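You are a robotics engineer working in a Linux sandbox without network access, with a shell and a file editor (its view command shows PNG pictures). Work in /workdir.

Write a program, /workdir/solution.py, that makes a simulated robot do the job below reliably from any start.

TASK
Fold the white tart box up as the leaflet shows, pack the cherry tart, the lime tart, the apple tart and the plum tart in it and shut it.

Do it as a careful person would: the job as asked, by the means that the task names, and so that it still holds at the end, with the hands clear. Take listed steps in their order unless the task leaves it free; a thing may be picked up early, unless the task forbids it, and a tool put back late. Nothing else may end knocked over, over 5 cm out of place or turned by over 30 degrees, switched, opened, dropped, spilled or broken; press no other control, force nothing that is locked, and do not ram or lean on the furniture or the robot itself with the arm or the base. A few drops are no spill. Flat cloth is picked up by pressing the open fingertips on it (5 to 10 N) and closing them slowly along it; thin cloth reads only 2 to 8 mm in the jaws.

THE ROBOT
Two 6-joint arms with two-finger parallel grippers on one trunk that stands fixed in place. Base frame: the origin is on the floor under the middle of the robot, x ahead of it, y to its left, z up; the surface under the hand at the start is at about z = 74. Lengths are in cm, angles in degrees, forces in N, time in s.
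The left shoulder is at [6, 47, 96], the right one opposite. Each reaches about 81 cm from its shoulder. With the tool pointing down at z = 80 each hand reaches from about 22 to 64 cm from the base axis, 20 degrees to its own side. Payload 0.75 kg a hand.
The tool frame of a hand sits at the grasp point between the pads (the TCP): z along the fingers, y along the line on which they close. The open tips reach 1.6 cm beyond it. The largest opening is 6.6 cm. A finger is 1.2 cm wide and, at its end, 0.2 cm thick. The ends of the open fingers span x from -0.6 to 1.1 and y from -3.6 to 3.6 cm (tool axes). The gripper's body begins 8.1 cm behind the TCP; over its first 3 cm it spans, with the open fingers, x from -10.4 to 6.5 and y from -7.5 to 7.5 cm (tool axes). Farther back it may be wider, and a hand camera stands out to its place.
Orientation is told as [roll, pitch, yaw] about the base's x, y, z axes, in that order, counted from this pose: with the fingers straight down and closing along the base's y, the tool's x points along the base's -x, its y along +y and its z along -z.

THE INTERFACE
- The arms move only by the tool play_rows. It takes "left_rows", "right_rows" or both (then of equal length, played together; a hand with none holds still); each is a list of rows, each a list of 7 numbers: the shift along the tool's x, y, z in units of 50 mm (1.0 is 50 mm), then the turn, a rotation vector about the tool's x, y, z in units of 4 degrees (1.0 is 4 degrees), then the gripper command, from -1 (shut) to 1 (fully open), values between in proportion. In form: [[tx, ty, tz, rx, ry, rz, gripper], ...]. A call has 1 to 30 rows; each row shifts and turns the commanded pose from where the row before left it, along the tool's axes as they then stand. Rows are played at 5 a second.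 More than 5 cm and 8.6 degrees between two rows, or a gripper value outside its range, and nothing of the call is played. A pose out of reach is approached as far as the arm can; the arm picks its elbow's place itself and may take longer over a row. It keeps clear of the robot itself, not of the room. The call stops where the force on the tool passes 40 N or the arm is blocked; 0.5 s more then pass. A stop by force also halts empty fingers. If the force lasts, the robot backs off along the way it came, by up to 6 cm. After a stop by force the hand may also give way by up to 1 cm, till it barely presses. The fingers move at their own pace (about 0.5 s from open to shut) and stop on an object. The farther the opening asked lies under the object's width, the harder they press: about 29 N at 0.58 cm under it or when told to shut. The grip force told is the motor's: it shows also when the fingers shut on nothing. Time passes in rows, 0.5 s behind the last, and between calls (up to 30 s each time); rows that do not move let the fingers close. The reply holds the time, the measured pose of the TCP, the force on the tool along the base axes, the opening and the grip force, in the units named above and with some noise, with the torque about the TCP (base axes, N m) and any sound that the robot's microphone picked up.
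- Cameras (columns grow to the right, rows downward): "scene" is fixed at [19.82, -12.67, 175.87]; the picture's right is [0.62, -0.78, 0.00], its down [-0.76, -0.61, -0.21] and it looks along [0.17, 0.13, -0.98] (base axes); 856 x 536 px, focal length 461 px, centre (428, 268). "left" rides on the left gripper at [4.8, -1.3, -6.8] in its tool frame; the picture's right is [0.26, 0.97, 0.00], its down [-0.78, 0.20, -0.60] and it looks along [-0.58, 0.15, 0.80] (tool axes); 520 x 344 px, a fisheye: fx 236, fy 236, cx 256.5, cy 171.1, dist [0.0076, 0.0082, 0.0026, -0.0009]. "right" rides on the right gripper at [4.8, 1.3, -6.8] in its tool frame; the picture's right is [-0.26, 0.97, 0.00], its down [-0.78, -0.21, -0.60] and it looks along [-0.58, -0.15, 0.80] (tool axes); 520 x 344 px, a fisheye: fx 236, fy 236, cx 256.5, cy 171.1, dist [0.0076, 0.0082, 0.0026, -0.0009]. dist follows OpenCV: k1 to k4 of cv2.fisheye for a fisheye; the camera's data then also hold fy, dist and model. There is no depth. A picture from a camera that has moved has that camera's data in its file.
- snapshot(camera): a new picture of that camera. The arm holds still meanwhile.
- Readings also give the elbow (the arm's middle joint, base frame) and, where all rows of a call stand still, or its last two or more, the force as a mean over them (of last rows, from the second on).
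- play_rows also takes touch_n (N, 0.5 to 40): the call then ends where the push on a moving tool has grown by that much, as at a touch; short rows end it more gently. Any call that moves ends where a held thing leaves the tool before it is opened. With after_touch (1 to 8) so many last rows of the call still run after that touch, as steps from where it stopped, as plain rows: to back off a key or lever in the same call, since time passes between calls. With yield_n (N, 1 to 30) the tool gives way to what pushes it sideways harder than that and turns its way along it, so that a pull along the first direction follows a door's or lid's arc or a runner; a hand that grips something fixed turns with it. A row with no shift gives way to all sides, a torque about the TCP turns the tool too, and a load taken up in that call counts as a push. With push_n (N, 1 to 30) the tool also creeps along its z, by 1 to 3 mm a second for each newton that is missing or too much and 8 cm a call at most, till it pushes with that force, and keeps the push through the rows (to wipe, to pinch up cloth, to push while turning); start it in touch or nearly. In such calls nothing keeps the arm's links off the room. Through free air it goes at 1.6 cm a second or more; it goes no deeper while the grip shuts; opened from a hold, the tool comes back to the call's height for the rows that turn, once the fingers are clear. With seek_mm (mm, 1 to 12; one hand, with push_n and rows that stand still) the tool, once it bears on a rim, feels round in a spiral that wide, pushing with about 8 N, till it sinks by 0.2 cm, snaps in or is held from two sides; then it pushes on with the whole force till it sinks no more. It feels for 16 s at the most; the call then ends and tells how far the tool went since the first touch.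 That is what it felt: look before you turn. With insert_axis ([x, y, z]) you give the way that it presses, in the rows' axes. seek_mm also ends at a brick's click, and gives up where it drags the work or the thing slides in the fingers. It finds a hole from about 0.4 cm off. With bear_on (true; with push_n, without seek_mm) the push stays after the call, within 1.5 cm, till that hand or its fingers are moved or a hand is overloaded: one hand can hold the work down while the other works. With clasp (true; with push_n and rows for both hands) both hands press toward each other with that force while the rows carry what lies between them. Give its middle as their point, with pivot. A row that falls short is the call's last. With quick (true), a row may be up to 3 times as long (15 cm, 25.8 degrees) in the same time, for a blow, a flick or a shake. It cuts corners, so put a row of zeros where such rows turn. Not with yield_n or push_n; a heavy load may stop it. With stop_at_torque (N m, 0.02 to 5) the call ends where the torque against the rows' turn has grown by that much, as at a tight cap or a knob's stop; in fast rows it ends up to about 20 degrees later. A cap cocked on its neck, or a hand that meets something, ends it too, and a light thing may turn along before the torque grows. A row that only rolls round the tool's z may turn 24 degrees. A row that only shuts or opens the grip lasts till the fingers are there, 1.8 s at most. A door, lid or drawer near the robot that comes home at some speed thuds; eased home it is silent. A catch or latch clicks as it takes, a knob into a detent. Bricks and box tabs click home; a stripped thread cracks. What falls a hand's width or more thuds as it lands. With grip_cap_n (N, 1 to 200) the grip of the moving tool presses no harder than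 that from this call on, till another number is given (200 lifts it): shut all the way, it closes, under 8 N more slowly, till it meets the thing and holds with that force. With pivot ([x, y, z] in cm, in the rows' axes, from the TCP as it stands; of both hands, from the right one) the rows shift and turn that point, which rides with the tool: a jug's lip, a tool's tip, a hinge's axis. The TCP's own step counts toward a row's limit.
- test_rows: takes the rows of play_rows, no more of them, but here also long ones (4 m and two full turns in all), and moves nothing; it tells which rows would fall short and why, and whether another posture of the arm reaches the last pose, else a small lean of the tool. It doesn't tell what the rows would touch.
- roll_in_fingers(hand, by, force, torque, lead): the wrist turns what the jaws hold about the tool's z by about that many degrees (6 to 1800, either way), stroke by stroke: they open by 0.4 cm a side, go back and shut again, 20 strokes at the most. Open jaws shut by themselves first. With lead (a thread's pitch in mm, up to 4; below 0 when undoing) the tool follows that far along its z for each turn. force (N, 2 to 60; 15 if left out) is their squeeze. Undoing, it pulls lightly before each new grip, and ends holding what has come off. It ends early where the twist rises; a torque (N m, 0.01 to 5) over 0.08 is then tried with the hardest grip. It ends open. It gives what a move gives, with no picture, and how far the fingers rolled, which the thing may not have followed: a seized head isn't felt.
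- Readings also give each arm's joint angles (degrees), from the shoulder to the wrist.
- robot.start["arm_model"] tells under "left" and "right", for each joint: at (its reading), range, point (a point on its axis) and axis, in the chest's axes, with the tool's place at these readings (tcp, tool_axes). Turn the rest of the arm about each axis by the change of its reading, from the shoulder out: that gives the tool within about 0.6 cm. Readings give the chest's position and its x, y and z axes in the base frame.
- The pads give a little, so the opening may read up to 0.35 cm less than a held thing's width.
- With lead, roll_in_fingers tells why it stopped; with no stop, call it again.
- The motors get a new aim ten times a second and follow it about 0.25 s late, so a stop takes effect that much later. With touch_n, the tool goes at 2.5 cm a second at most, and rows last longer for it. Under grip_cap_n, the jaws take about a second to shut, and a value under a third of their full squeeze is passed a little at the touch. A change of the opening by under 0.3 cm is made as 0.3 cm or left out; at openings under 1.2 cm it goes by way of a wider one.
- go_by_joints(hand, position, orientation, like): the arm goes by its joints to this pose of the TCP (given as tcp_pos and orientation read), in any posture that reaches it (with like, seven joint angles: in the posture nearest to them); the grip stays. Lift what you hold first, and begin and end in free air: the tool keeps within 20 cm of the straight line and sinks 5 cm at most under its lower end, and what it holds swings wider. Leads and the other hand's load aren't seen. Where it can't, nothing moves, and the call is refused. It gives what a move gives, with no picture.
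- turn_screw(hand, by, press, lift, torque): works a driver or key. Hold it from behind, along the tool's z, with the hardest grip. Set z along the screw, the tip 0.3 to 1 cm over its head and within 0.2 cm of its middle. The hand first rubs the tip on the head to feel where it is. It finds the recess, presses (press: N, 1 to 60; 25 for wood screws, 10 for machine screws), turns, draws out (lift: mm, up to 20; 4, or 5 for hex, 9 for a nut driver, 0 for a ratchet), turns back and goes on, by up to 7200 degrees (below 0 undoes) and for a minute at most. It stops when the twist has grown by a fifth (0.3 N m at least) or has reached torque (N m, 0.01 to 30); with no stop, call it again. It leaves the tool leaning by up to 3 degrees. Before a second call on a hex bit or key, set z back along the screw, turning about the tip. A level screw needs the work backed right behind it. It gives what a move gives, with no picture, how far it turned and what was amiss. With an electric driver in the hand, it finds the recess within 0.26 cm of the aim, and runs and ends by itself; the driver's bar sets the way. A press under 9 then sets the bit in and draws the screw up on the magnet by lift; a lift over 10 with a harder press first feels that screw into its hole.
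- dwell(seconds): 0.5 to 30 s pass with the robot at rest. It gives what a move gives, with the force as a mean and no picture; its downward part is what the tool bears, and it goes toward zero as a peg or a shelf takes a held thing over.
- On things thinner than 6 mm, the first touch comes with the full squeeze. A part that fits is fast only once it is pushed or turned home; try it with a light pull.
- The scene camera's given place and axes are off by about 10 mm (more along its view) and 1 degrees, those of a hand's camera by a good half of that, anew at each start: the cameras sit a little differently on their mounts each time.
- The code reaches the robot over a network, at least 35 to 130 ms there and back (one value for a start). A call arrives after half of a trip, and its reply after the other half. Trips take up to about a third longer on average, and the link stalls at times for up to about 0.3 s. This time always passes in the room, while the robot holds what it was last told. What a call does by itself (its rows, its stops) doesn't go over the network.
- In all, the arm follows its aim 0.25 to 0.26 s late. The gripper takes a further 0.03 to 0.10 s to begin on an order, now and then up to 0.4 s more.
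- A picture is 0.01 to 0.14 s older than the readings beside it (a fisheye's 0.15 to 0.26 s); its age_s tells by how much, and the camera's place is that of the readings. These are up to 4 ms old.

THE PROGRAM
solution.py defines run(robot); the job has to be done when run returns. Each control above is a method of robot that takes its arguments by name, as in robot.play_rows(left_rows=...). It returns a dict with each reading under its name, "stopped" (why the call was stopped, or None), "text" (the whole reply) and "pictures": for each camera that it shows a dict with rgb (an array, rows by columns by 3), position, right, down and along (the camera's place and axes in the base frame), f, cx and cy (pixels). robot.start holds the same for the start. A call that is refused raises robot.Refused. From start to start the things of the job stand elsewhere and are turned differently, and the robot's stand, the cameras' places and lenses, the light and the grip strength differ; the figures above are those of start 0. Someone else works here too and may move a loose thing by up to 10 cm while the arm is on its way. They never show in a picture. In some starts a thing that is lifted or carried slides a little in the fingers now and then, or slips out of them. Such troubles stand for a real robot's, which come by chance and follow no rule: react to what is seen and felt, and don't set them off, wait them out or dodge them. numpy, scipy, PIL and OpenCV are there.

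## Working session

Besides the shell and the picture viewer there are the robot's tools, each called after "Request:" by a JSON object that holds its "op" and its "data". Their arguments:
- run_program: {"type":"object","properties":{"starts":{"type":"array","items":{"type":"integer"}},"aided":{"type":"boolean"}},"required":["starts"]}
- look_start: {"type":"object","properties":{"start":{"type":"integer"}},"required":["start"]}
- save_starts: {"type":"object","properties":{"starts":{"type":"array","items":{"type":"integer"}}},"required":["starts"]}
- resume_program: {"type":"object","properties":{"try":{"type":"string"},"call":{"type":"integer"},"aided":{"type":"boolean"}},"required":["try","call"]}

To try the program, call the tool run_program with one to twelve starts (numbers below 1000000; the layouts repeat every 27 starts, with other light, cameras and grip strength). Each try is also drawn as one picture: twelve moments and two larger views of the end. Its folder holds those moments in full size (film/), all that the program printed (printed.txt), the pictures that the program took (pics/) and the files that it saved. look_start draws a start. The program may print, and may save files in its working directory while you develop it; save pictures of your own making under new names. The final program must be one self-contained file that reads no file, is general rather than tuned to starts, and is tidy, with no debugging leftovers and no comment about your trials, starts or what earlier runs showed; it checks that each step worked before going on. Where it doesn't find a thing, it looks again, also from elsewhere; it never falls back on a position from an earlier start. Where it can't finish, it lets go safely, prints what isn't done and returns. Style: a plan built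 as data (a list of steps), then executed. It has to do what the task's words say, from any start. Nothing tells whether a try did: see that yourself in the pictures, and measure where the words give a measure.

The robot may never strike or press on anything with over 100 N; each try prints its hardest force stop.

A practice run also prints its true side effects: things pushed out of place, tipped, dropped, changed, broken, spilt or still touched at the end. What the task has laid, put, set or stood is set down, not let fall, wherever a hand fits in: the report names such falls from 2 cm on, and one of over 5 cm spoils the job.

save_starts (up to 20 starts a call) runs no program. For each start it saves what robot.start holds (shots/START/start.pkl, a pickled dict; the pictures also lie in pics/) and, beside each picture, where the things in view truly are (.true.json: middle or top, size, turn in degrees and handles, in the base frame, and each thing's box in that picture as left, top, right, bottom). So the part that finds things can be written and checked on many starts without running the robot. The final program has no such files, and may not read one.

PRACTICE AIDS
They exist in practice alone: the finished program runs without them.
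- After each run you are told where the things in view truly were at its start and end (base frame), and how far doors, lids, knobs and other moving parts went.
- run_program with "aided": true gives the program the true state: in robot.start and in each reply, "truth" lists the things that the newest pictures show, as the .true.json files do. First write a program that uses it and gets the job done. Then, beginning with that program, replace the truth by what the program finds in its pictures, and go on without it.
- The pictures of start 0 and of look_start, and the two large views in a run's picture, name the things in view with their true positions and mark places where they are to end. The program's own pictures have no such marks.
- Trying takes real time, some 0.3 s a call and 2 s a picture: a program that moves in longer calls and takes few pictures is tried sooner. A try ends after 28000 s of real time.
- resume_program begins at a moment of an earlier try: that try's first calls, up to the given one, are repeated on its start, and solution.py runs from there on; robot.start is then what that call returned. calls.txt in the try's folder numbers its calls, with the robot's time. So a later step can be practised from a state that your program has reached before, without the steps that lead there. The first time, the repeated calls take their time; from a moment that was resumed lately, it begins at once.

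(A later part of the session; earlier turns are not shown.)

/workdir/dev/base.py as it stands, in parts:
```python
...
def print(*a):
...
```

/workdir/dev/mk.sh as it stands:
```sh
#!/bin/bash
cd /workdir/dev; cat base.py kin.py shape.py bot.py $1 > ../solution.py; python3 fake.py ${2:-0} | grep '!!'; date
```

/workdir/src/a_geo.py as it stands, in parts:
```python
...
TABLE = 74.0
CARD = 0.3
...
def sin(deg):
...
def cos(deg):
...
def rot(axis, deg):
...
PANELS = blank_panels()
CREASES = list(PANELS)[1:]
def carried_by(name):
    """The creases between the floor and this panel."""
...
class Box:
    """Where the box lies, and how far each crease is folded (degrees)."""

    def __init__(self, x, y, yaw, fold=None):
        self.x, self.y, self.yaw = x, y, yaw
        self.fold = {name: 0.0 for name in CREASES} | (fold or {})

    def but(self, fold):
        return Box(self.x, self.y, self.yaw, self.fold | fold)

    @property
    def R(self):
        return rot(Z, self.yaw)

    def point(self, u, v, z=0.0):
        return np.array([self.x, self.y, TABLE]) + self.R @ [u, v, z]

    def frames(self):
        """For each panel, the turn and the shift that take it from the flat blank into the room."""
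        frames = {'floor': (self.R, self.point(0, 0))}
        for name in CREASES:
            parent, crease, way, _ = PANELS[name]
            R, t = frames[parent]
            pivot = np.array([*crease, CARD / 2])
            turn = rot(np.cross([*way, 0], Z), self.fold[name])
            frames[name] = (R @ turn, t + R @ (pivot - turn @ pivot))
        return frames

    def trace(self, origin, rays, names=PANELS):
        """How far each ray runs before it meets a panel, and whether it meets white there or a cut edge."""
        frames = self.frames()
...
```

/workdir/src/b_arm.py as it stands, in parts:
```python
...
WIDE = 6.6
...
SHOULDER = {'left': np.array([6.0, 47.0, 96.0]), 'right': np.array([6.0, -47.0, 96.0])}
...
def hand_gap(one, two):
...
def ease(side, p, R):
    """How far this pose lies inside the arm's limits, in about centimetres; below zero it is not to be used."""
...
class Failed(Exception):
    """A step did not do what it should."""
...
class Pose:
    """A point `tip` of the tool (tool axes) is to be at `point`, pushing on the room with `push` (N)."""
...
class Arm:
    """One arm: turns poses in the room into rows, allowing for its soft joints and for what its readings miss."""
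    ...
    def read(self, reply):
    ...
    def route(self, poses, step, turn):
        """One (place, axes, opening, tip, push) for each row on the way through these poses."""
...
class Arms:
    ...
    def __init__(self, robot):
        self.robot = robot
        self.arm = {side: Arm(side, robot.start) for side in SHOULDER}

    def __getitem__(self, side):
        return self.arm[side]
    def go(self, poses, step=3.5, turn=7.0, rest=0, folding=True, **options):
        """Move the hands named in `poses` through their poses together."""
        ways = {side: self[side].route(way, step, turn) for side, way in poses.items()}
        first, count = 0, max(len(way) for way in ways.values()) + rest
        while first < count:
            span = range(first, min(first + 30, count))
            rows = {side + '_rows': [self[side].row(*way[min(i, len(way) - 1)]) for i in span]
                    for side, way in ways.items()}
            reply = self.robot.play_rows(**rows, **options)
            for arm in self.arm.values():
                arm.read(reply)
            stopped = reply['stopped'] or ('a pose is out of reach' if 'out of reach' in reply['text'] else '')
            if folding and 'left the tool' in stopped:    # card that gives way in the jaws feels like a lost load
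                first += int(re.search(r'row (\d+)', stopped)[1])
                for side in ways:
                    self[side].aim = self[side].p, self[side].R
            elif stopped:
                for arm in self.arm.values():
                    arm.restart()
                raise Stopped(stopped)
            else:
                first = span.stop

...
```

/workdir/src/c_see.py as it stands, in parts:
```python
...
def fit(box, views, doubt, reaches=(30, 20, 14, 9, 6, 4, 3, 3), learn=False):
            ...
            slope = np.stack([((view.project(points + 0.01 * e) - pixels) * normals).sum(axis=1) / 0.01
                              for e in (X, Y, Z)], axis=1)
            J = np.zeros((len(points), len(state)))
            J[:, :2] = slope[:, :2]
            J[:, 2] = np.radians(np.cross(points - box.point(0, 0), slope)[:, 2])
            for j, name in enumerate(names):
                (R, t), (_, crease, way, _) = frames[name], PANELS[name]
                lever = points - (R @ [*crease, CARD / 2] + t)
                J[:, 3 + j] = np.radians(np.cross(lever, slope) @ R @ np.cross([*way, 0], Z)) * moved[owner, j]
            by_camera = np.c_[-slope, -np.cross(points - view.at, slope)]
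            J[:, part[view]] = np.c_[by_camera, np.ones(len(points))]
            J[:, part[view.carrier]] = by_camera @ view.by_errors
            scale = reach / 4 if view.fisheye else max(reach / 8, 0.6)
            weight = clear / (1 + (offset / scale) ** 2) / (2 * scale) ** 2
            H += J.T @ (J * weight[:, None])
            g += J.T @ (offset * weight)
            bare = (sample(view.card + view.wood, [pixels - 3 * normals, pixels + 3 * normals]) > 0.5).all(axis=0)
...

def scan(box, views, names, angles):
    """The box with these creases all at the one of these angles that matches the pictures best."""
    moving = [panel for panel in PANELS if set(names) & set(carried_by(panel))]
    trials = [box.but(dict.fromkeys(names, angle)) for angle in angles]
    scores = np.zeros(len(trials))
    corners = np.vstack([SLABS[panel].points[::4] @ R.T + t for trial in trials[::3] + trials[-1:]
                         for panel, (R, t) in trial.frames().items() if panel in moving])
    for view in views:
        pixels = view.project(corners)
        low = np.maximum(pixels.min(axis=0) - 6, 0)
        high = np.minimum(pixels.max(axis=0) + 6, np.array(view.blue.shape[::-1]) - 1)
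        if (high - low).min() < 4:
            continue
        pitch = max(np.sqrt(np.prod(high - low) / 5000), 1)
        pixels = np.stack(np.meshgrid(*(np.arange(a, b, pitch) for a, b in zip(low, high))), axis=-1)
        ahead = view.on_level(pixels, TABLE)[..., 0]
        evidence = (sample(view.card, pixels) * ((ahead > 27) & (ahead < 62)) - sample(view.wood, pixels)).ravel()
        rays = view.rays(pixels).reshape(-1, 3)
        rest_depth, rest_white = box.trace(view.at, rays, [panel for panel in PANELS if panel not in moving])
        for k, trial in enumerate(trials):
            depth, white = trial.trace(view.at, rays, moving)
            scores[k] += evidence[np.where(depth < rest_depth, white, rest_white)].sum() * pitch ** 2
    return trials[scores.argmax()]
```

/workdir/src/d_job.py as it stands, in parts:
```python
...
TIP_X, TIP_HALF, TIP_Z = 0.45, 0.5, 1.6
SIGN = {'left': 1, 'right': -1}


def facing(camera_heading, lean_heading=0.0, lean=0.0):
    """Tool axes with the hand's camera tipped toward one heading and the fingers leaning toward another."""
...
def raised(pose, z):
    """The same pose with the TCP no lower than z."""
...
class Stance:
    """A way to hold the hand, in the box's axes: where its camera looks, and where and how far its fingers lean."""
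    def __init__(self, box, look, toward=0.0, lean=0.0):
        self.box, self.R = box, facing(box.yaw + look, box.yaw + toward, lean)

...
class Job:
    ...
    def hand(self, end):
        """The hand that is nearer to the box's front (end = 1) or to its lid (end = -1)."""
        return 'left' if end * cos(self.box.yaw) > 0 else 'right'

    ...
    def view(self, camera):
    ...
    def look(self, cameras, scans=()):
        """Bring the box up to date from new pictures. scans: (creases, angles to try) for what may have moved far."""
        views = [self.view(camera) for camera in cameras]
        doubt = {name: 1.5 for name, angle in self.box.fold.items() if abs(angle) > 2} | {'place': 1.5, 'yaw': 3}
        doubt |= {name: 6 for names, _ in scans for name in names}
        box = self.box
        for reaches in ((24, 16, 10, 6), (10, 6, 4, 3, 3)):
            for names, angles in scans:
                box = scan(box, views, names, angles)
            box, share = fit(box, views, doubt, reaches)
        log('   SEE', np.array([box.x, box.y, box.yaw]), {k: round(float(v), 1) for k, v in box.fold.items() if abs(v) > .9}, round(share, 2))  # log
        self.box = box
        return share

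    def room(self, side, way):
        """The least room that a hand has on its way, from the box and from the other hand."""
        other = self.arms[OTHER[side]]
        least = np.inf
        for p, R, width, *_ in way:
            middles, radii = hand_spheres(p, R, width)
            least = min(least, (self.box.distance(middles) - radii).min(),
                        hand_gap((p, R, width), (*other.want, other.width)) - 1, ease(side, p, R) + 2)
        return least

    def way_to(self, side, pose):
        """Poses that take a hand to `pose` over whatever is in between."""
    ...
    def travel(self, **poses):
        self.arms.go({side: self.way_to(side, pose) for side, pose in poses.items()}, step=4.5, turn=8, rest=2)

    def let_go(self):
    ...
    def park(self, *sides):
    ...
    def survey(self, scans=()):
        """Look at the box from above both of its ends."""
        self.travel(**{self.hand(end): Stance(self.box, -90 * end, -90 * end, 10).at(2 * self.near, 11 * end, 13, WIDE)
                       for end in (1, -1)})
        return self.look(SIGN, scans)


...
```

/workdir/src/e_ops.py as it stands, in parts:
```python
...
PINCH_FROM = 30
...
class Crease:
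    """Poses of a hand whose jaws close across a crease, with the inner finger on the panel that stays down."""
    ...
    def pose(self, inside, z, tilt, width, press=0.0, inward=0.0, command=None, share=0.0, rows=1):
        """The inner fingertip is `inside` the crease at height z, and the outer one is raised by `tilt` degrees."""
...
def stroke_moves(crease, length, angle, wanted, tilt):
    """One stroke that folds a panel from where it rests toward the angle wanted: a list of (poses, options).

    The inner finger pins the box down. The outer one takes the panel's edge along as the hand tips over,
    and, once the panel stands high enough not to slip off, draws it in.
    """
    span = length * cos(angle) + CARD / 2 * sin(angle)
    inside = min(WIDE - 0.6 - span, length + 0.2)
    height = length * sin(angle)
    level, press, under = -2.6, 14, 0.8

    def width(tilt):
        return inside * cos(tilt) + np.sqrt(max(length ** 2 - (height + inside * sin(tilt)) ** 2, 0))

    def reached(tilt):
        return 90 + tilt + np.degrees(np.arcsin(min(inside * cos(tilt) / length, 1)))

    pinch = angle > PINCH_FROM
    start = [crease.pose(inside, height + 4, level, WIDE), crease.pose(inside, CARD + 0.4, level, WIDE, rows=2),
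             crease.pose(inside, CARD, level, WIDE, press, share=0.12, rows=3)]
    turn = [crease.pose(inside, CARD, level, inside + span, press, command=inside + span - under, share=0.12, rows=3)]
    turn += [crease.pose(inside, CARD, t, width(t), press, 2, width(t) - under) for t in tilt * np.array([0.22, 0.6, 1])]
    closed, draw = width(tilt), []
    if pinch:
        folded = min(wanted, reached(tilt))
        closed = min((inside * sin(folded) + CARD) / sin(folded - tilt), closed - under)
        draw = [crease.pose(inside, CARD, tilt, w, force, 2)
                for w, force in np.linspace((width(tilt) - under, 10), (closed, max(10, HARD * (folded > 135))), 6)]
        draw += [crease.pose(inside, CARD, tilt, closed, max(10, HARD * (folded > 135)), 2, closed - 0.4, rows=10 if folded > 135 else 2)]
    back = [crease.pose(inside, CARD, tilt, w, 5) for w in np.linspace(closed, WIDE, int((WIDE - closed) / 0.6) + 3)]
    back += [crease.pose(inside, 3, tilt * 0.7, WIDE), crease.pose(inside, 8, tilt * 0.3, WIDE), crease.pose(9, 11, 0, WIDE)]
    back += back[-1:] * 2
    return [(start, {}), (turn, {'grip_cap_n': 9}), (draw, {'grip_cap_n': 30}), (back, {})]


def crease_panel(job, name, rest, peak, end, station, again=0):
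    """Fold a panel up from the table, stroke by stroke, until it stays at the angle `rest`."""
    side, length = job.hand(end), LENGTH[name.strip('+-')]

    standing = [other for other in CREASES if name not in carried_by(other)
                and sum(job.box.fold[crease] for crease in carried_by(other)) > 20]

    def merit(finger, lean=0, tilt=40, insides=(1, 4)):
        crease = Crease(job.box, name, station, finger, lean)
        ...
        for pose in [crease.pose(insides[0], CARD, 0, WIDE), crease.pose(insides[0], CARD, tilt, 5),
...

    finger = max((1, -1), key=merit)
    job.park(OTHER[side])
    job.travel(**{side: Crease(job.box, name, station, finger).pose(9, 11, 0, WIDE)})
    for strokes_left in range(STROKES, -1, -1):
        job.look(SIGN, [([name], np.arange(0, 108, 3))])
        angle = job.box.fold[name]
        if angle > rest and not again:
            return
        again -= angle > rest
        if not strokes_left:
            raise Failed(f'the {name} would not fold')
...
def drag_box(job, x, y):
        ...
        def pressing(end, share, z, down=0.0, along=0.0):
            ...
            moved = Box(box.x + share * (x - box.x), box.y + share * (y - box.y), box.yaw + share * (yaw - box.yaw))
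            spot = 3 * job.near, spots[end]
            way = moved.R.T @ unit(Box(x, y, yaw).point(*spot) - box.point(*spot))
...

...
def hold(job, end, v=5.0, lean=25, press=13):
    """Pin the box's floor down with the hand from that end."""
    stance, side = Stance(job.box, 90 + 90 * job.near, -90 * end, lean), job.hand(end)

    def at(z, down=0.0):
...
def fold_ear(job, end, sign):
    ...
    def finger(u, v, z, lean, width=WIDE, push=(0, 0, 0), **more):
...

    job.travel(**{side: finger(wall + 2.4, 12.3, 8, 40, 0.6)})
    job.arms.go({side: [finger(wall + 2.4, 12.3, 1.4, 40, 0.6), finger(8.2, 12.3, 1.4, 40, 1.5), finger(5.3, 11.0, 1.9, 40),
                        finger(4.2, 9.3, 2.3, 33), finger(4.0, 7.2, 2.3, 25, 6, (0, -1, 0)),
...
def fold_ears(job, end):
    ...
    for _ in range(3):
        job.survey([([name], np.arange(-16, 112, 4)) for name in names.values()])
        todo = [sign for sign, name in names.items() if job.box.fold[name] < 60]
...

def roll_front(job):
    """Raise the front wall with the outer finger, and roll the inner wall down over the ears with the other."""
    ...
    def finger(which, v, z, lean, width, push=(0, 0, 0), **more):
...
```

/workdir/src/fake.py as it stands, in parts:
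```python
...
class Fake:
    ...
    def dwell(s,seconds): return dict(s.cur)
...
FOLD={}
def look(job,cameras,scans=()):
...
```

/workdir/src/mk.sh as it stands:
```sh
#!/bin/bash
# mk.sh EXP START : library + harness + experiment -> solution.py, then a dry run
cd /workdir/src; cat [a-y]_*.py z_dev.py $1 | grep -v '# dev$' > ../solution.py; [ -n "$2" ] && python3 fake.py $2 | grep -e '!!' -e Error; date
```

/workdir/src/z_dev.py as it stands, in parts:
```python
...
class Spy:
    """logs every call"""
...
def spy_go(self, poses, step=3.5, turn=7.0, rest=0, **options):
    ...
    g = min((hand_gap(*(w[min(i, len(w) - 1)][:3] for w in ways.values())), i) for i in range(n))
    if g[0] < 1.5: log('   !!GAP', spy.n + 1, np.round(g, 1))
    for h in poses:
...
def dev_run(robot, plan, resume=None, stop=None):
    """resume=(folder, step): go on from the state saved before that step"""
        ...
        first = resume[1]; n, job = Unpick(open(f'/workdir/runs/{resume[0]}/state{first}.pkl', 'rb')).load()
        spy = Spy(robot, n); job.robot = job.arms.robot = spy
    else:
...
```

```bash
cd /workdir/src && mkdir -p old && cp [a-e]_*.py z_dev.py old/ && python3 - <<'E'
import re
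def sub(f, a, b, n=1):
    s=open(f).read(); assert s.count(a)>=1,(f,a); open(f,'w').write(s.replace(a,b) if n==0 else s.replace(a,b,n))
sub('a_geo.py','''    """Where the box lies, and how far each crease is folded (degrees)."""
''','''    """Where the box lies, and how far each crease is folded (degrees).

    The blank is the same on both sides, so u is always counted away from the robot.
    """
''')
sub('a_geo.py','''    @property
    def R(self):
        return rot(Z, self.yaw)
''','''    @property
    def flip(self):
        """1 where the front wall is toward the robot's left, -1 where it is toward its right."""
        return 1 if cos(self.yaw) > 0 else -1

    @property
    def R(self):
        return rot(Z, self.yaw) * [self.flip, 1, 1]

    def bearing(self, angle):
        """The heading in the room of a way that is turned by this angle from u toward v."""
        return self.yaw + (angle if self.flip > 0 else 180 - angle)
''')
sub('c_see.py',"np.radians(np.cross(lever, slope) @ R @ np.cross([*way, 0], Z)) * moved[owner, j]","np.radians(np.cross(lever @ R, slope @ R) @ np.cross([*way, 0], Z)) * moved[owner, j]")
sub('d_job.py',"facing(box.yaw + look, box.yaw + toward, lean)","facing(box.bearing(look), box.bearing(toward), lean)")
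sub('d_job.py',"return 'left' if end * cos(self.box.yaw) > 0 else 'right'","return 'left' if end == self.box.flip else 'right'")
sub('d_job.py','''    @property
    def near(self):
        """The sign of u on the robot's side of the box."""
        return -np.sign(cos(self.box.yaw))

''','')
sub('d_job.py',"at(2 * self.near, 11 * end","at(-2, 11 * end")
sub('e_ops.py',"spot = 3 * job.near, spots[end]","spot = -3, spots[end]")
sub('e_ops.py',"Stance(job.box, 90 + 90 * job.near, -90 * end, lean), job.hand(end)","Stance(job.box, 0, -90 * end, lean), job.hand(end)")
sub('e_ops.py',"level, press, under = -2.6, 14, 0.8","level, press, under = -2.0, 14, 0.8")
sub('e_ops.py',"command=inside + span - under, share=0.12, rows=3)]\n","command=inside + span - under, share=0.12, rows=5)]\n")
sub('e_ops.py',"(turn, {'grip_cap_n': 9})","(turn, {'grip_cap_n': 9 if pinch else 12})")
sub('b_arm.py',"self.arm = {side: Arm(side, robot.start) for side in SHOULDER}\n","self.arm = {side: Arm(side, robot.start) for side in SHOULDER}\n        self.clicks = 0\n")
sub('b_arm.py',"            stopped = reply['stopped'] or","            self.clicks += sum(line.count('click') for line in reply['text'].splitlines() if line.startswith('heard'))\n            stopped = reply['stopped'] or")
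sub('z_dev.py',"spy = Spy(robot, n); job.robot = job.arms.robot = spy","spy = Spy(robot, n); job.robot = job.arms.robot = spy; job.arms.__dict__.setdefault('clicks', 0)")
E
cat fake.py; cat > t17.py <<'E'
from e_ops import *
# ease of strokes by box place
for name,end,station in (('inner',1,0),('side+',1,6.5),('side-',1,5),('wing+',-1,-21),('wing-',-1,-21),('flap',-1,0)):
  print(name)
  for y in (0,2,4,6):
    row=[]
    for x in (36,37,38,39,40,41,42,43,44):
      box=Box(x,y,0); side='left' if end>0 else 'right'
      best=None
      for tilt in (44,40,36,32):
        e=max(min(ease(side,p.p,p.R) for p in (c.pose(1,CARD,0,WIDE),c.pose(1,CARD,tilt,5),c.pose(4,CARD,0,WIDE),c.pose(4,CARD,tilt,1.5))) for f in (1,-1) for lean in (0,) for c in [Crease(box,name,station,f,lean)])
        if e>0.3 or tilt==32: best=f'{tilt}:{e:4.1f}'; break
      row.append(best)
    print('  y',y,*row)
E
python3 t17.py
```

```text
import sys, os, pickle, json, numpy as np
N=int(sys.argv[1]) if len(sys.argv)>1 else 0; os.environ['START']=str(N)
sys.path.insert(0,'/workdir')
import runpy, types
S=types.SimpleNamespace(**runpy.run_path('/workdir/solution.py'))
from scipy.spatial.transform import Rotation as Rot
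from util import *
class Fake:
    Refused=RuntimeError
    def __init__(s):
        s.start=shot(N%27); s.start['truth']=list(shot_truth(N%27).values()); s.cur=dict(s.start); s.cur['text']='clock'; s.rows=0
    def play_rows(s,**k):
        for h in('left','right'):
            p,R=np.array(s.cur[h+'_tcp_pos']),Rot.from_euler('xyz',s.cur[h+'_orientation'],degrees=True).as_matrix()@S.TOOL_DOWN
            for r in k.get(h+'_rows',[]):
                assert np.linalg.norm(r[:3])<=1.0 and np.linalg.norm(r[3:6])*4<=8.6
                p=p+R@np.array(r[:3])*5; R=R@Rot.from_rotvec(np.radians(np.array(r[3:6])*4)).as_matrix(); s.cur[h+'_width']=round((r[6]+1)*3.3,2)
            s.cur[h+'_tcp_pos'],s.cur[h+'_orientation']=p,Rot.from_matrix(R@S.TOOL_DOWN).as_euler('xyz',degrees=True)
        s.cur['clock']+=.6+.2*max(len(k.get(h+'_rows',[])) for h in('left','right'))
        return dict(s.cur)
    def go_by_joints(s,hand,position,orientation,like):
        s.cur[hand+'_tcp_pos'],s.cur[hand+'_orientation']=position,orientation; s.cur['clock']+=2; return dict(s.cur)
    def dwell(s,seconds): return dict(s.cur)
    def snapshot(s,camera): return dict(s.cur)
FOLD={}
def look(job,cameras,scans=()):
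    for names,ang in scans:
        for n in names: job.box=job.box.but({n:min(next(FOLD.setdefault(n,iter([0]+([7,28,70] if 'ear' not in n else [])+[88]*50))),max(ang))})
    return 1
if not os.environ.get('REAL_LOOK'): S.Job.look=look
F=Fake(); S.run(F); print('!! sim time',F.cur['clock'])
inner
  y 0 36: 1.5 36: 0.9 36: 0.3 32: 1.2 32: 0.6 32:-0.1 32:-1.1 32:-2.5 32:-3.9
  y 2 44: 0.4 40: 1.2 40: 0.7 36: 1.5 36: 0.9 32: 1.7 32: 1.1 32: 0.4 32:-0.5
  y 4 44: 1.9 44: 1.5 44: 1.0 44: 0.5 40: 1.2 40: 0.6 36: 1.4 36: 0.7 32: 1.4
  y 6 44: 3.2 44: 2.8 44: 2.4 44: 1.9 44: 1.4 44: 0.9 40: 1.6 40: 1.0 40: 0.3
side+
  y 0 44: 2.7 44: 2.0 44: 1.2 44: 0.5 32:-2.0 32:-3.0 32:-3.0 32:-3.0 32:-3.3
  y 2 44: 3.9 44: 3.3 44: 2.6 44: 1.8 44: 1.1 44: 0.3 32:-2.1 32:-3.0 32:-3.0
  y 4 44: 3.9 44: 4.7 44: 3.9 44: 3.1 44: 2.4 44: 1.6 44: 0.8 32:-1.1 32:-1.8
  y 6 44: 3.9 44: 4.9 44: 5.2 44: 4.4 44: 3.6 44: 2.8 44: 2.0 44: 1.2 44: 0.4
side-
  y 0 32: 0.2 40: 0.7 36: 1.2 36: 0.5 32: 1.0 32: 0.2 32:-0.9 32:-2.6 32:-3.9
  y 2 32: 0.2 44: 0.9 40: 1.4 40: 0.7 36: 1.2 36: 0.4 32: 1.0 32: 0.1 32:-1.1
  y 4 32: 0.2 44: 1.2 44: 1.4 44: 0.8 40: 1.3 40: 0.5 36: 1.1 32: 1.6 32: 0.8
  y 6 32: 0.2 44: 1.2 44: 2.2 44: 1.9 44: 1.2 44: 0.5 40: 1.0 36: 1.5 36: 0.7
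wing+
  y 0 44: 3.5 44: 4.4 44: 5.4 44: 5.9 44: 5.6 44: 5.4 44: 5.2 44: 5.0 44: 4.8
  y 2 44: 3.5 44: 4.4 44: 5.4 44: 6.2 44: 6.0 44: 5.8 44: 5.5 44: 5.2 44: 4.3
  y 4 44: 3.5 44: 4.4 44: 5.4 44: 6.4 44: 6.2 44: 5.7 44: 5.0 44: 4.1 44: 3.3
  y 6 44: 3.5 44: 4.4 44: 5.4 44: 6.0 44: 5.4 44: 4.7 44: 3.9 44: 3.0 44: 2.2
wing-
  y 0 44: 0.7 44: 1.7 44: 2.7 44: 3.7 44: 4.7 44: 4.3 44: 3.8 44: 3.2 44: 2.6
  y 2 44: 0.7 44: 1.7 44: 2.7 44: 3.7 44: 4.2 44: 3.7 44: 3.2 44: 2.6 44: 1.9
  y 4 44: 0.7 44: 1.7 44: 2.7 44: 3.7 44: 3.6 44: 3.0 44: 2.4 44: 1.8 44: 1.0
  y 6 44: 0.7 44: 1.7 44: 2.7 44: 3.4 44: 2.8 44: 2.2 44: 1.6 44: 0.8 40: 1.3
flap
  y 0 44: 6.7 44: 6.4 44: 6.1 44: 5.8 44: 5.4 44: 5.0 44: 4.8 44: 4.6 44: 4.2
  y 2 44: 6.2 44: 5.9 44: 5.6 44: 5.3 44: 4.9 44: 4.6 44: 4.2 44: 3.7 44: 3.3
  y 4 44: 5.4 44: 5.1 44: 4.8 44: 4.4 44: 4.0 44: 3.6 44: 3.2 44: 2.8 44: 2.3
  y 6 44: 4.5 44: 4.2 44: 3.8 44: 3.4 44: 3.0 44: 2.6 44: 2.1 44: 1.6 44: 1.0
```

```bash
cd /workdir && for r in 036_start19 037_start19 044_start19 045_start16; do echo == $r; python3 src/lg.py $r 2 6 | grep -e "side" | cut -c1-170 | grep -v SEE | tail -26; done; grep -n "PLAN = " -A2 runs/037_start19/solution.py | cut -c1-300
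```

```text
== 036_start19
== 037_start19
 [96] left ([41.6, 1.2, 74.2], 2.0, 0) {side-: 85.5, front ear+: -3.1, front ear-: -10.0, back ear+: -3.0, back ear-: -10.1}
 [103] right ([41.6, 1.2, 74.1], 2.0, 0) {side+: 80.2, front ear+: 135.4}
 [105] right ([41.6, 1.2, 74.1], 2.0, 0) {side+: 82.7, front ear+: 172.0}
 [109] right ([41.6, 1.2, 74.1], 2.0, 0) {side-: 83.2, front ear+: 92.7, front ear-: 135.2}
 [114] left ([41.4, 0.9, 74.1], 2.0, 0) {side-: 85.7, front ear-: 93.5}
 [124] left ([41.4, 0.9, 74.1], 2.0, 0) {side+: 80.2, back ear+: 136.2}
 [126] left ([41.5, 0.9, 74.1], 2.0, 0) {side+: 83.6, back ear+: 172.0}
 [130] left ([41.3, 0.9, 74.1], 1.0, 0) {side-: 83.9, back ear+: 92.5, back ear-: 138.7}
 [132] left ([41.3, 0.9, 74.1], 1.0, 0) {side-: 83.0, back ear-: 172.0}
 [135] left ([41.1, 1.2, 74.2], 1.0, 0) {side-: 86.0, back ear-: 93.9}
== 044_start19
STEP 5 after call 94 t=168 crease_panel [side-, 91, 172, 1, 5]
 [96] left ([41.6, 1.2, 74.2], 2.0, 0) {side+: 79.4, side-: 85.5, front ear+: -3.1, front ear-: -10.0, back ear+: -3.0, back ear-: -10.1}
 [101] right ([42.5, 0.8, 74.1], 2.0, 0) {side-: 150.2, front ear-: -32.0, back ear-: -32.3}
 [103] left ([42.7, 1.1, 74.1], 1.0, 0) {side-: 87.4, front ear-: -12.9, back ear-: -13.0}
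 [108] right ([43.6, 0.7, 74.1], 1.0, 0) {side-: 151.2, front ear-: -35.8, back ear-: -36.0}
 [110] left ([43.7, 1.0, 74.2], 1.0, 0) {side-: 88.6, front ear-: -14.6, back ear-: -14.6}
 [115] right ([44.7, 0.6, 74.1], 0.0, 0) {side-: 151.1, front ear-: -35.9, back ear-: -36.1}
 [117] left ([45.0, 0.8, 74.1], -1.0, 0) {side-: 89.0, front ear-: -16.7, back ear-: -16.7}
 RETRY the side- would not fold
FAILED the side- would not fold
== 045_start16
STEP 4 after call 71 t=126 crease_panel [side+, 76, 160, 1, 6.5, 1]
 [84] left ([38.8, 2.3, 74.2], 4.0, 0) {side+: 15.6}
 [89] left ([38.8, 2.0, 74.2], 7.0, 0) {side+: 32.6}
 [94] right ([38.9, 2.0, 74.2], 7.0, 0) {side+: 138.3, front ear+: -7.5, back ear+: -7.5}
 [96] left ([38.6, 1.9, 74.2], 7.0, 0) {side+: 75.8, front ear+: -1.0, back ear+: -1.1}
 [101] right ([38.5, 1.9, 74.1], 8.0, 0) {side+: 158.7, front ear+: -69.6, back ear+: -69.6}
 [103] left ([38.2, 1.8, 74.1], 8.0, 0) {side+: 89.7, front ear+: -32.1, back ear+: -32.1}
 [108] right ([38.2, 1.8, 74.1], 8.0, 0) {side+: 159.6, front ear+: -73.9, back ear+: -73.9}
 [110] left ([38.0, 1.8, 74.2], 8.0, 0) {side+: 93.2, front ear+: -38.2, back ear+: -38.2}
STEP 6 after call 115 t=212 crease_panel [side-, 76, 160, 1, 5, 1]
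 [123] left ([39.3, 2.4, 74.2], 1.0, 0) {side-: 20.1}
 [128] left ([39.6, 2.3, 74.2], 1.0, 0) {side-: 29.7}
 [133] left ([39.9, 2.3, 74.2], 1.0, 0) {side-: 37.3}
 [138] right ([40.0, 2.2, 74.1], 1.0, 0) {side-: 128.5}
 [140] left ([40.5, 2.1, 74.2], 1.0, 0) {side-: 70.0}
 [145] right ([40.6, 2.0, 74.1], 1.0, 0) {side-: 145.2, front ear-: -23.7, back ear-: -23.6}
 [147] left ([41.1, 2.0, 74.1], 1.0, 0) {side+: 92.3, side-: 81.9, front ear-: -5.5, back ear-: -5.5}
 [152] right ([41.2, 1.9, 74.1], 1.0, 0) {side-: 146.3, front ear-: -27.4, back ear-: -27.4}
 [154] left ([41.7, 1.9, 74.1], 0.0, 0) {side-: 85.0, front ear-: -9.0, back ear-: -8.9}
 [159] right ([41.7, 1.8, 74.1], 0.0, 0) {side-: 151.3, front ear-: -45.9, back ear-: -45.8}
 [161] left ([42.3, 1.7, 74.2], 0.0, 0) {side-: 88.3, front ear-: -20.3, back ear-: -20.3}
1053:PLAN = [None] * 5 + [(fold_ears, 1), (fold_ears, -1), (crease_panel, 'inner', 64, 160, 1, 0), (park, 1), (hold, -1, 5.5, 30), (roll_front,), (peek,)]
1054-_attempt = attempt
1055-def attempt(job, step, *a): (step(job, *a) if step is roll_front else _attempt(job, step, *a))
```

```bash
cd /workdir/src && python3 - <<'E'
def sub(f, a, b, n=1):
    s=open(f).read(); assert s.count(a)>=1,(f,a); open(f,'w').write(s.replace(a,b) if n==0 else s.replace(a,b,n))
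sub('c_see.py','''def scan(box, views, names, angles):
    """The box with these creases all at the one of these angles that matches the pictures best."""
    moving = [panel for panel in PANELS if set(names) & set(carried_by(panel))]
    trials = [box.but(dict.fromkeys(names, angle)) for angle in angles]
''','''def sweep(name, *span):
    """Folds of one crease to try."""
    return [{name: angle} for angle in range(*span)]


def scan(box, views, folds):
    """The box with the one of these folds that matches the pictures best."""
    moving = [panel for panel in PANELS if set(folds[0]) & set(carried_by(panel))]
    trials = [box.but(fold) for fold in folds]
''')
sub('d_job.py','scans: (creases, angles to try) for what may have moved far.','scans: lists of folds to try, for what may have moved far.')
sub('d_job.py',"doubt |= {name: 6 for names, _ in scans for name in names}","doubt |= {name: 6 for folds in scans for name in folds[0]}")
sub('d_job.py','''            for names, angles in scans:
                box = scan(box, views, names, angles)''','''            for folds in scans:
                box = scan(box, views, folds)''')
sub('fake.py','''    for names,ang in scans:
        for n in names: job.box=job.box.but({n:min(next(FOLD.setdefault(n,iter([0]+([7,28,70] if 'ear' not in n else [])+[88]*50))),max(ang))})''',
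'''    for folds in scans:
        if len(folds[0])>1: job.box=job.box.but(folds[next(FOLD.setdefault(str(folds[0]),iter([-1]*50)))]); continue
        for n in folds[0]:
            if 'ear' in n and len(scans)==3 and 'side' in str(scans[0][0]): continue
            job.box=job.box.but({n:next(FOLD.setdefault(n,iter([0]+([7,28,65] if 'ear' not in n else [])+[90]*50)))})''')
s=open('e_ops.py').read()
s=s[:s.index('def roll_front')]
open('e_ops.py','w').write(s.rstrip()+'\n')
sub('e_ops.py',"def crease_panel(job, name, rest, peak, end, station, again=0):","def crease_panel(job, name, rest, peak, end, station):")
sub('e_ops.py','''        job.look(SIGN, [([name], np.arange(0, 108, 3))])
        angle = job.box.fold[name]
        if angle > rest and not again:
            return
        again -= angle > rest
''','''        job.look(SIGN, [sweep(name, 0, 108, 3)] + [sweep(ear, -40, 9, 8) for ear in ears if angle > PINCH_FROM])
        peak += 3 * (angle > PINCH_FROM + 25)
        angle = job.box.fold[name]
        if angle > rest:
            return
''')
sub('e_ops.py',"    finger = max((1, -1), key=merit)\n","    finger, angle = max((1, -1), key=merit), job.box.fold[name]\n    ears = [other for other in CREASES if PANELS[other][0] == name and 'ear' in other]\n")
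sub('e_ops.py',"job.survey([([name], np.arange(-16, 112, 4)) for name in names.values()])","job.survey([sweep(name, -48, 116, 4) for name in names.values()])")
sub('e_ops.py','''    job.travel(**{side: finger(wall + 2.4, 12.3, 8, 40, 0.6)})
    job.arms.go({side: [finger(wall + 2.4, 12.3, 1.4, 40, 0.6), finger''','''    bent = max(-job.box.fold[name], 0)
    start = wall + 2.4 + 5.9 * sin(bent), 7.8 + 4.5 * cos(bent)
    job.travel(**{side: finger(*start, 8, 40, 0.6)})
    job.arms.go({side: [finger(*start, 1.4, 40, 0.6), finger''')
open('f_roll.py','w').write('''from e_ops import *  # dev


# ---------------------------------------------------------------- the front wall

LATCHED = {'front': 90, 'rim': 90, 'inner': 90}


def roll_front(job):
    """Push the front wall up, roll the inner wall down over the ears, and press its tabs home with the other hand."""
    side, other = job.hand(1), job.hand(-1)
    station = 3.0

    def inner_finger(v, z, lean, width, push=(0, 0, 0), **more):
        return Stance(job.box, 0, -90, lean).at(station, v, z, width, (0, -1, 0), push, **more)

    def lifting(angle, width, force=2.5, radius=8.7):
        return inner_finger(8.15 + radius * cos(angle), 0.15 + radius * sin(angle), 45, width,
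                            (0, -force * sin(angle), force * cos(angle)))

    def rolling(v, z, lean, push, outside=8.45):
        return inner_finger(v, z, lean, (outside - v) / cos(lean), push)

    job.park(side)
    hold(job, -1, 5.5, 30)
    job.travel(**{side: inner_finger(21, 6, 45, 0.1)})
    job.arms.go({side: [inner_finger(21, 1.0, 45, 0.1), inner_finger(17.6, 0.9, 45, 0.1), lifting(12, 0.1), lifting(25, 0.1)]}, step=1.2, grip_cap_n=200)
    job.view(other)  # log
    job.arms.go({side: [lifting(40, 2), lifting(55, 4), lifting(70, 5), lifting(85, 5), lifting(100, 5)]}, step=1.2)
    job.view(other)  # log
    job.arms.go({side: [rolling(5.2, 8.1, 43, (0, -2, -3), 8.9), rolling(4.4, 6.8, 35, (0, -1, -4), 8.6), rolling(4.1, 5.4, 22, (0, 0, -4), 8.5)]}, step=1)
    job.view(other)  # log
    job.arms.go({side: [rolling(4.4, 3.6, 10, (0, 1, -4)), rolling(5.2, 2.5, 3, (0, 1, -5)), rolling(6, 2, 0, (0, 0, -5))]}, step=0.7)
    job.view(other)  # log
    for _ in range(5):
        job.arms.go({side: [inner_finger(7.3, 1.3, 0, 1.0, (0, 0, -6), command=0, rows=8)]})
        job.view(other)  # log
        if job.arms[side].opening < 1.1:
            break
        width = job.arms[side].opening + 0.6
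        job.arms.go({side: [inner_finger(8.3 - width, 2, 0, width, rows=3)]})
    else:
        raise Failed('the inner wall would not go down over the ears')

    presser = Stance(job.box, 120, 30, 35)
    job.arms.go({side: [inner_finger(7.3, 1.5, 0, 1.0, (0, 0, -2), command=0.9, rows=3)],
                 other: [raised(Pose(*job.arms[other].want, (0, 0, 0)), TABLE + 8), presser.at(-5, -5, 9, 0),
                         presser.at(-6.5, 3, 9, 0), presser.at(-5.5, 7.6, 8, 0)]}, rest=2)
    clicks = job.arms.clicks
    for force in (10, 18, 24, 29):
        job.arms.go({other: [presser.at(-5.5, 7.6, 5.6, 0, push=-force * Z, rows=4)]}, step=1, rest=1)
        job.view(other)  # log
        if job.arms.clicks >= clicks + 2:
            break
    job.arms.go({other: [presser.at(-5.5, 7.6, 5.8, 0, rows=2), presser.at(-6, 6, 9, 0), presser.at(-5, -4, 12, 0)],
                 side: [inner_finger(6.5, 1.8, 0, 2.7, rows=5), inner_finger(6.5, 9, 0, 2.7)]}, step=2, rest=2)
    job.box = job.box.but(LATCHED)


# ---------------------------------------------------------------- the lid

def shut_lid(job):
    """Swing the lid over while the other hand pins the box, then tuck the flap in and press the lid home."""
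    front, back = job.hand(1), job.hand(-1)
    flap = job.box.fold['flap']

    def pusher(v, z, lean, width, push=(0, 0, 0), **more):
        return Stance(job.box, 0, 90, lean).at(-1.5, v, z, width, (0, 1, 0), push, **more)

    def lifting(radius, angle, along=0.0, inward=0.0, lean=45, width=0.1):
        push = 0, along * sin(angle) + inward * cos(angle), along * cos(angle) - inward * sin(angle)
        return pusher(-8.15 - radius * cos(angle), 0.15 + radius * sin(angle), lean, width, push)

    def closing(angle, brace=0.0):
        push = 0, 3 * cos(angle) + brace, -3 * sin(angle)
        return pusher(-8.3 + 6.1 * sin(angle), 5.35 + 6.1 * cos(angle), min(93 - angle, 60), 6.4, push)

    def pinning(v, z, down=0.0):
        return Stance(job.box, 0, -90, 55).at(1.5, v, z, 0.1, push=-down * Z, rows=2)

    def tucking(angle, fold, press=1.0, inward=0.0, lift=0.0):
        def on_lid(s, out):
            return np.array([-8.15 + s * sin(angle) - out * cos(angle), 5.25 + s * cos(angle) + out * sin(angle)])
        upper = on_lid(13.6, CARD / 2 + lift)
        lower = on_lid(15.25 + 2.3 * cos(fold) + (CARD / 2 + lift) * sin(fold), (CARD / 2 + lift) * cos(fold) - 2.3 * sin(fold))
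        across = lower - upper
        lean = np.degrees(np.arctan2(-across[1], across[0]))
        return Stance(job.box, 0, -90, lean).at(1.5, *lower, np.linalg.norm(across), (0, 1, 0), (0, -inward, -press))

    reach = 20.5 + 1.8 * cos(flap)
    job.travel(**{front: pinning(6.8, 8), back: lifting(reach + 3, 14)})
    job.arms.go({front: [pinning(6.8, 5.6), pinning(6.8, 5.2, 14)]}, grip_cap_n=200)
    job.arms.go({back: [lifting(reach + 1.5, 4.5), lifting(reach - 0.4, 4.5, 0, 3.5)]
                 + [lifting(reach - 0.6, angle, 1.5, 3.5) for angle in range(10, 50, 6)]}, step=1.5)
    job.view(front)  # log
    job.arms.go({back: [lifting(reach - 0.5, 33, 1, 2), lifting(reach, 22), lifting(reach + 2, 14), lifting(reach + 1.5, 3), lifting(17.3, 3.3)]}, step=1.5)
    job.view(front)  # log
    job.arms.go({back: [lifting(17.3, angle, 1.5) for angle in (15, 27, 39)]
                 + [lifting(17, 52, 1.5, 0, 48, 3), lifting(15, 65, 2, 0, 52, 6.4), lifting(13, 78, 2, 0, 56, 6.4)]
                 + [closing(angle) for angle in (0, 15, 30)]}, step=1.5)
    job.view(front)  # log
    job.arms.go({back: [closing(angle) for angle in (38, 46)]}, step=1)
    job.view(front)  # log
    job.arms.go({back: [closing(angle) for angle in (54, 61)]}, step=1)
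    job.view(front)  # log
    job.arms.go({front: [pinning(6.8, 5.9), pinning(12, 7.5), pinning(13, 13), tucking(56, flap, 0, lift=1.2)]}, step=2, rest=2)
    job.view(front)  # log
    job.arms.go({front: [tucking(62, flap, 0, lift=0.3), tucking(68, flap)]}, step=1)
    job.view(back)  # log
    job.arms.go({front: [tucking(68, (flap + 110) / 2, 1, 2), tucking(69, 112, 1, 4)], back: [closing(61, 2), closing(61, 4)]}, step=0.5)
    job.view(back)  # log
    job.arms.go({front: [tucking(73, 110, 2, 4), tucking(77.5, 106, 2, 4)], back: [closing(61, 4)]}, step=0.5)
    job.view(back)  # log

    def pressing(z, down=0.0):
        return Stance(job.box, 0, -90, 20).at(1.5, 5.2, z, 4.5, (0, -1, 0), -down * Z, rows=3)

    job.arms.go({front: [pressing(8.3, 1), pressing(5.4, 5), pressing(5.3, 9)], back: [closing(61, 2)]}, step=1)
    job.view(back)  # log
    job.arms.go({front: [pressing(5.6), pressing(12)], back: [pusher(-4, 12, 32, 6.4)]}, step=2, rest=2)
    job.view(back)  # log
    job.box = job.box.but({'back': 90, 'lid': 90, 'flap': 90})
''')
E
cat > x10.py <<'E'
def wait(job):
    for k in range(2): job.robot.dwell(seconds=10); job.view('scene')
PLAN = [(park, 1)] * 12 + [(peek,), (crease_panel, 'flap', 62, 122, -1, 0), (crease_panel, 'wing+', 88, 160, -1, -21), (crease_panel, 'wing-', 88, 160, -1, -21), (peek,), (shut_lid,), (wait,), (peek,)]
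_attempt = attempt
def attempt(job, step, *a): (step(job, *a) if step in (roll_front, shut_lid) else _attempt(job, step, *a))
def run(robot): dev_run(robot, PLAN, resume=('049_start19', 12))
E
./mk.sh x10.py 19
cat > x3.py <<'E'
PLAN = [(find_box,), (drag_box, 39, 4), (crease_panel, 'inner', 22, 90, 1, 0), (drag_box, 39, 4), (crease_panel, 'side+', 80, 147, 1, 5), (drag_box, 39, 4), (crease_panel, 'side-', 80, 147, 1, 5),
        (drag_box, 39, 4), (fold_ears, 1), (fold_ears, -1), (roll_front,), (peek,), (crease_panel, 'flap', 62, 122, -1, 0), (crease_panel, 'wing+', 88, 160, -1, -21), (crease_panel, 'wing-', 88, 160, -1, -21), (peek,)]
_attempt = attempt
def attempt(job, step, *a): (step(job, *a) if step is roll_front else _attempt(job, step, *a))
def run(robot): dev_run(robot, PLAN)
E
./mk.sh x3.py 19
```

```text
   !!GAP 205 [0.6 7. ]
   !!EASE 205 left [-0.1  5. ] [-48.27  55.82  19.13   0.   105.04 -43.71]
   !!GAP 262 [-0.3 20. ]
   !!EASE 262 left [-6.7 20. ] [-59.3   79.45   2.08  23.21 125.01 -45.8 ]
   !!GAP 264 [-0.5  1. ]
   !!EASE 264 left [-5.7  0. ] [-58.74  79.58   2.08  21.77 123.24 -46.18]
   !!GAP 266 [1.2 0. ]
!! sim time 166.80000000000007
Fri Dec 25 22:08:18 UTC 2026
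!! sim time 374.59999999999985
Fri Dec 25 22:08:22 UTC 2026
```

```bash
cd /workdir/src && python3 - <<'E'
def sub(f, a, b, n=1):
    s=open(f).read(); assert s.count(a)>=1,(f,a); open(f,'w').write(s.replace(a,b) if n==0 else s.replace(a,b,n))
s=open('f_roll.py').read()
a=s.index("    def tucking("); b=s.index("    reach = 20.5")
s=s[:a]+'''    def tucking(angle, fold, press=1.0, inward=0.0, above=0.0):
        def on_lid(s, out):
            return np.array([-8.15 + s * sin(angle) - out * cos(angle), 5.25 + s * cos(angle) + out * sin(angle) + above])
        upper = on_lid(np.interp(fold, (70, 110), (14.3, 13.5)), CARD / 2)
        lower = on_lid(15.25 + 2.3 * cos(fold) + CARD / 2 * sin(fold), CARD / 2 * cos(fold) - 2.3 * sin(fold))
        across = lower - upper
        lean = np.degrees(np.arctan2(-across[1], across[0]))
        return Stance(job.box, 0, -90, lean).at(1.5, *lower, np.linalg.norm(across), (0, 1, 0), (0, -inward, -press))

'''+s[b:]
s=s.replace("pinning(13, 13), tucking(56, flap, 0, lift=1.2)]","pinning(13, 13), tucking(66, flap, 0, above=4.5)]").replace("[tucking(62, flap, 0, lift=0.3), tucking(68, flap)]","[tucking(66, flap, 0, above=1), tucking(68, flap)]")
open('f_roll.py','w').write(s)
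sub('d_job.py','''        self.arms.go({side: self.way_to(side, pose) for side, pose in poses.items()}, step=4.5, turn=8, rest=2)
''','''        """Take hands to these poses: together, or one after the other where they would come too close."""
        pace = {'step': 4.5, 'turn': 8}
        ways = {side: self.way_to(side, pose) for side, pose in poses.items()}
        if len(ways) == 2:
            one, two = (self.arms[side].route(way, **pace) for side, way in ways.items())
            if min(hand_gap(one[min(i, len(one) - 1)][:3], two[min(i, len(two) - 1)][:3])
                   for i in range(max(len(one), len(two)))) < APART:
                for side in sorted(ways, key=lambda side: -self.room(side, self.arms[side].route(ways[side], **pace))):
                    self.travel(**{side: poses[side]})
                return
        self.arms.go(ways, rest=2, **pace)
''')
sub('d_job.py',"hand_gap((p, R, width), (*other.want, other.width)) - 1,","hand_gap((p, R, width), (*other.want, other.width)) + 1 - APART,")
sub('d_job.py',"SIGN = {'left': 1, 'right': -1}\n","SIGN = {'left': 1, 'right': -1}\nAPART = 2.5    # the least gap between the hands\n")
sub('z_dev.py',"if g[0] < 1.5:","if g[0] < 2.3:")
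E
./mk.sh x3.py 19; ./mk.sh x10.py 19
```

```text
   !!GAP 103 [ 2.1 25. ]
   !!GAP 104 [2.2 0. ]
!! sim time 374.9999999999999
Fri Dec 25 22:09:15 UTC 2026
   !!GAP 205 [1.8 0. ]
   !!EASE 263 left [-2.9 19. ] [-56.24  75.95   2.08  16.95 120.11 -45.48]
   !!GAP 265 [0.5 3. ]
   !!EASE 265 left [-2.7  0. ] [-56.24  76.74   2.08  16.82 119.35 -45.74]
   !!GAP 267 [1.5 0. ]
!! sim time 169.60000000000008
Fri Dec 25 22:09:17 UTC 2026
```

Request:
{"op": "resume_program", "data": {"try": "049_start19", "call": 204, "aided": true}}

```text
start 19: the program ran to its end; ended at 622 s after 136 calls; force stops 0; side effects: none; picture: runs/050_start19/film.png
truly, at the start (base frame, cm): white tart box middle [46.2, 0.7, 74.1], turned 179.0 degrees; cherry tart middle [32.0, 30.9, 74.9], turned 63.0 degrees; white tart box inside top [46.2, 0.5, 74.3], turned 179.0 degrees; lime tart middle [30.0, -32.7, 74.9], turned 111.0 degrees; apple tart middle [50.0, 27.5, 74.9], turned 12.0 degrees; plum tart middle [62.6, -31.4, 74.9], turned 45.0 degrees; white tart box right back ear middle [35.3, -9.8, 74.1], turned to 0.0 degrees (shut 90.0, open 0.0); white tart box right front ear middle [35.7, 11.7, 74.1], turned to -0.0 degrees (shut 90.0, open 0.0); white tart box right lid wing middle [36.1, -20.4, 74.1], turned to 0.0 degrees (shut 90.0, open 0.0); white tart box back wall middle [46.0, -10.0, 74.1], turned to -0.0 degrees (shut 90.0, open 0.0); white tart box right side middle [35.5, 0.9, 74.1], turned to -0.0 degrees (shut 90.0, open 0.0); white tart box lid middle [45.7, -20.2, 74.1], turned to 0.0 degrees (shut 90.0, open 0.0); white tart box inner wall middle [46.6, 17.1, 74.1], turned to 0.0 degrees (shut 90.0, open 0.0); white tart box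 wall top middle [46.5, 14.3, 74.1], turned to -0.0 degrees (shut 90.0, open 0.0); white tart box front wall middle [46.4, 11.4, 74.1], turned to -0.0 degrees (shut 90.0, open 0.0); white tart box lid flap middle [45.5, -30.0, 74.1], turned to 0.0 degrees (shut 90.0, open 0.0)
truly, at the end (base frame, cm): white tart box middle [41.0, 1.7, 74.1], turned 173.0 degrees; cherry tart middle [32.0, 30.9, 74.9], turned 63.0 degrees; white tart box inside top [40.9, 1.6, 74.3], turned 173.0 degrees; lime tart middle [26.7, -33.4, 74.9], turned 112.0 degrees; apple tart middle [50.0, 27.5, 74.9], turned 12.0 degrees; plum tart middle [62.6, -31.4, 74.9], turned 45.0 degrees; white tart box wall top middle [41.9, 9.5, 79.2], turned to 92.3 degrees (shut 90.0, open 0.0); white tart box front wall middle [41.9, 9.9, 76.7], turned to 89.5 degrees (shut 90.0, open 0.0); white tart box right front ear middle [36.7, 10.2, 76.7], turned to 89.6 degrees (shut 90.0, open 0.0); white tart box inner wall middle [41.8, 9.2, 76.7], turned to 86.9 degrees (shut 90.0, open 0.0); white tart box right back ear middle [34.8, -5.2, 76.7], turned to 93.3 degrees (shut 90.0, open 0.0); white tart box back wall middle [39.7, -8.9, 74.1], turned to -0.0 degrees (shut 90.0, open 0.0); white tart box left back ear middle [45.3, -6.6, 76.7], turned to 91.8 degrees (shut 90.0, open 0.0); white tart box right side middle [32.8, 2.7, 76.7], turned to 89.7 degrees (shut 90.0, open 0.0); white tart box right lid wing middle [30.9, -18.4, 76.1], turned to 93.0 degrees (shut 90.0, open 0.0); white tart box lid middle [38.4, -19.0, 74.1], turned to -0.0 degrees (shut 90.0, open 0.0)
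truly, parts that move: white tart box right back ear turns from 90 (shut) to 0 (open) degrees: 0 at the start, 0 to 93.6 on the way, 93.3 at the end; white tart box right front ear turns from 90 (shut) to 0 (open) degrees: -0 at the start, -0 to 90.8 on the way, 89.6 at the end; white tart box right lid wing turns from 90 (shut) to 0 (open) degrees: 0 at the start, 0 to 160.2 on the way, 93 at the end; white tart box back wall turns from 90 (shut) to 0 (open) degrees: -0 at the start, -1.3 to 0.4 on the way, -0 at the end; white tart box right side turns from 90 (shut) to 0 (open) degrees: -0 at the start, -0 to 89.7 on the way, 89.7 at the end; white tart box lid turns from 90 (shut) to 0 (open) degrees: 0 at the start, -0.4 to 0.1 on the way, -0 at the end; white tart box inner wall turns from 90 (shut) to 0 (open) degrees: 0 at the start, 0 to 121 on the way, 86.9 at the end; white tart box wall top turns from 90 (shut) to 0 (open) degrees: -0 at the start, -0 to 92.8 on the way, 92.3 at the end
```

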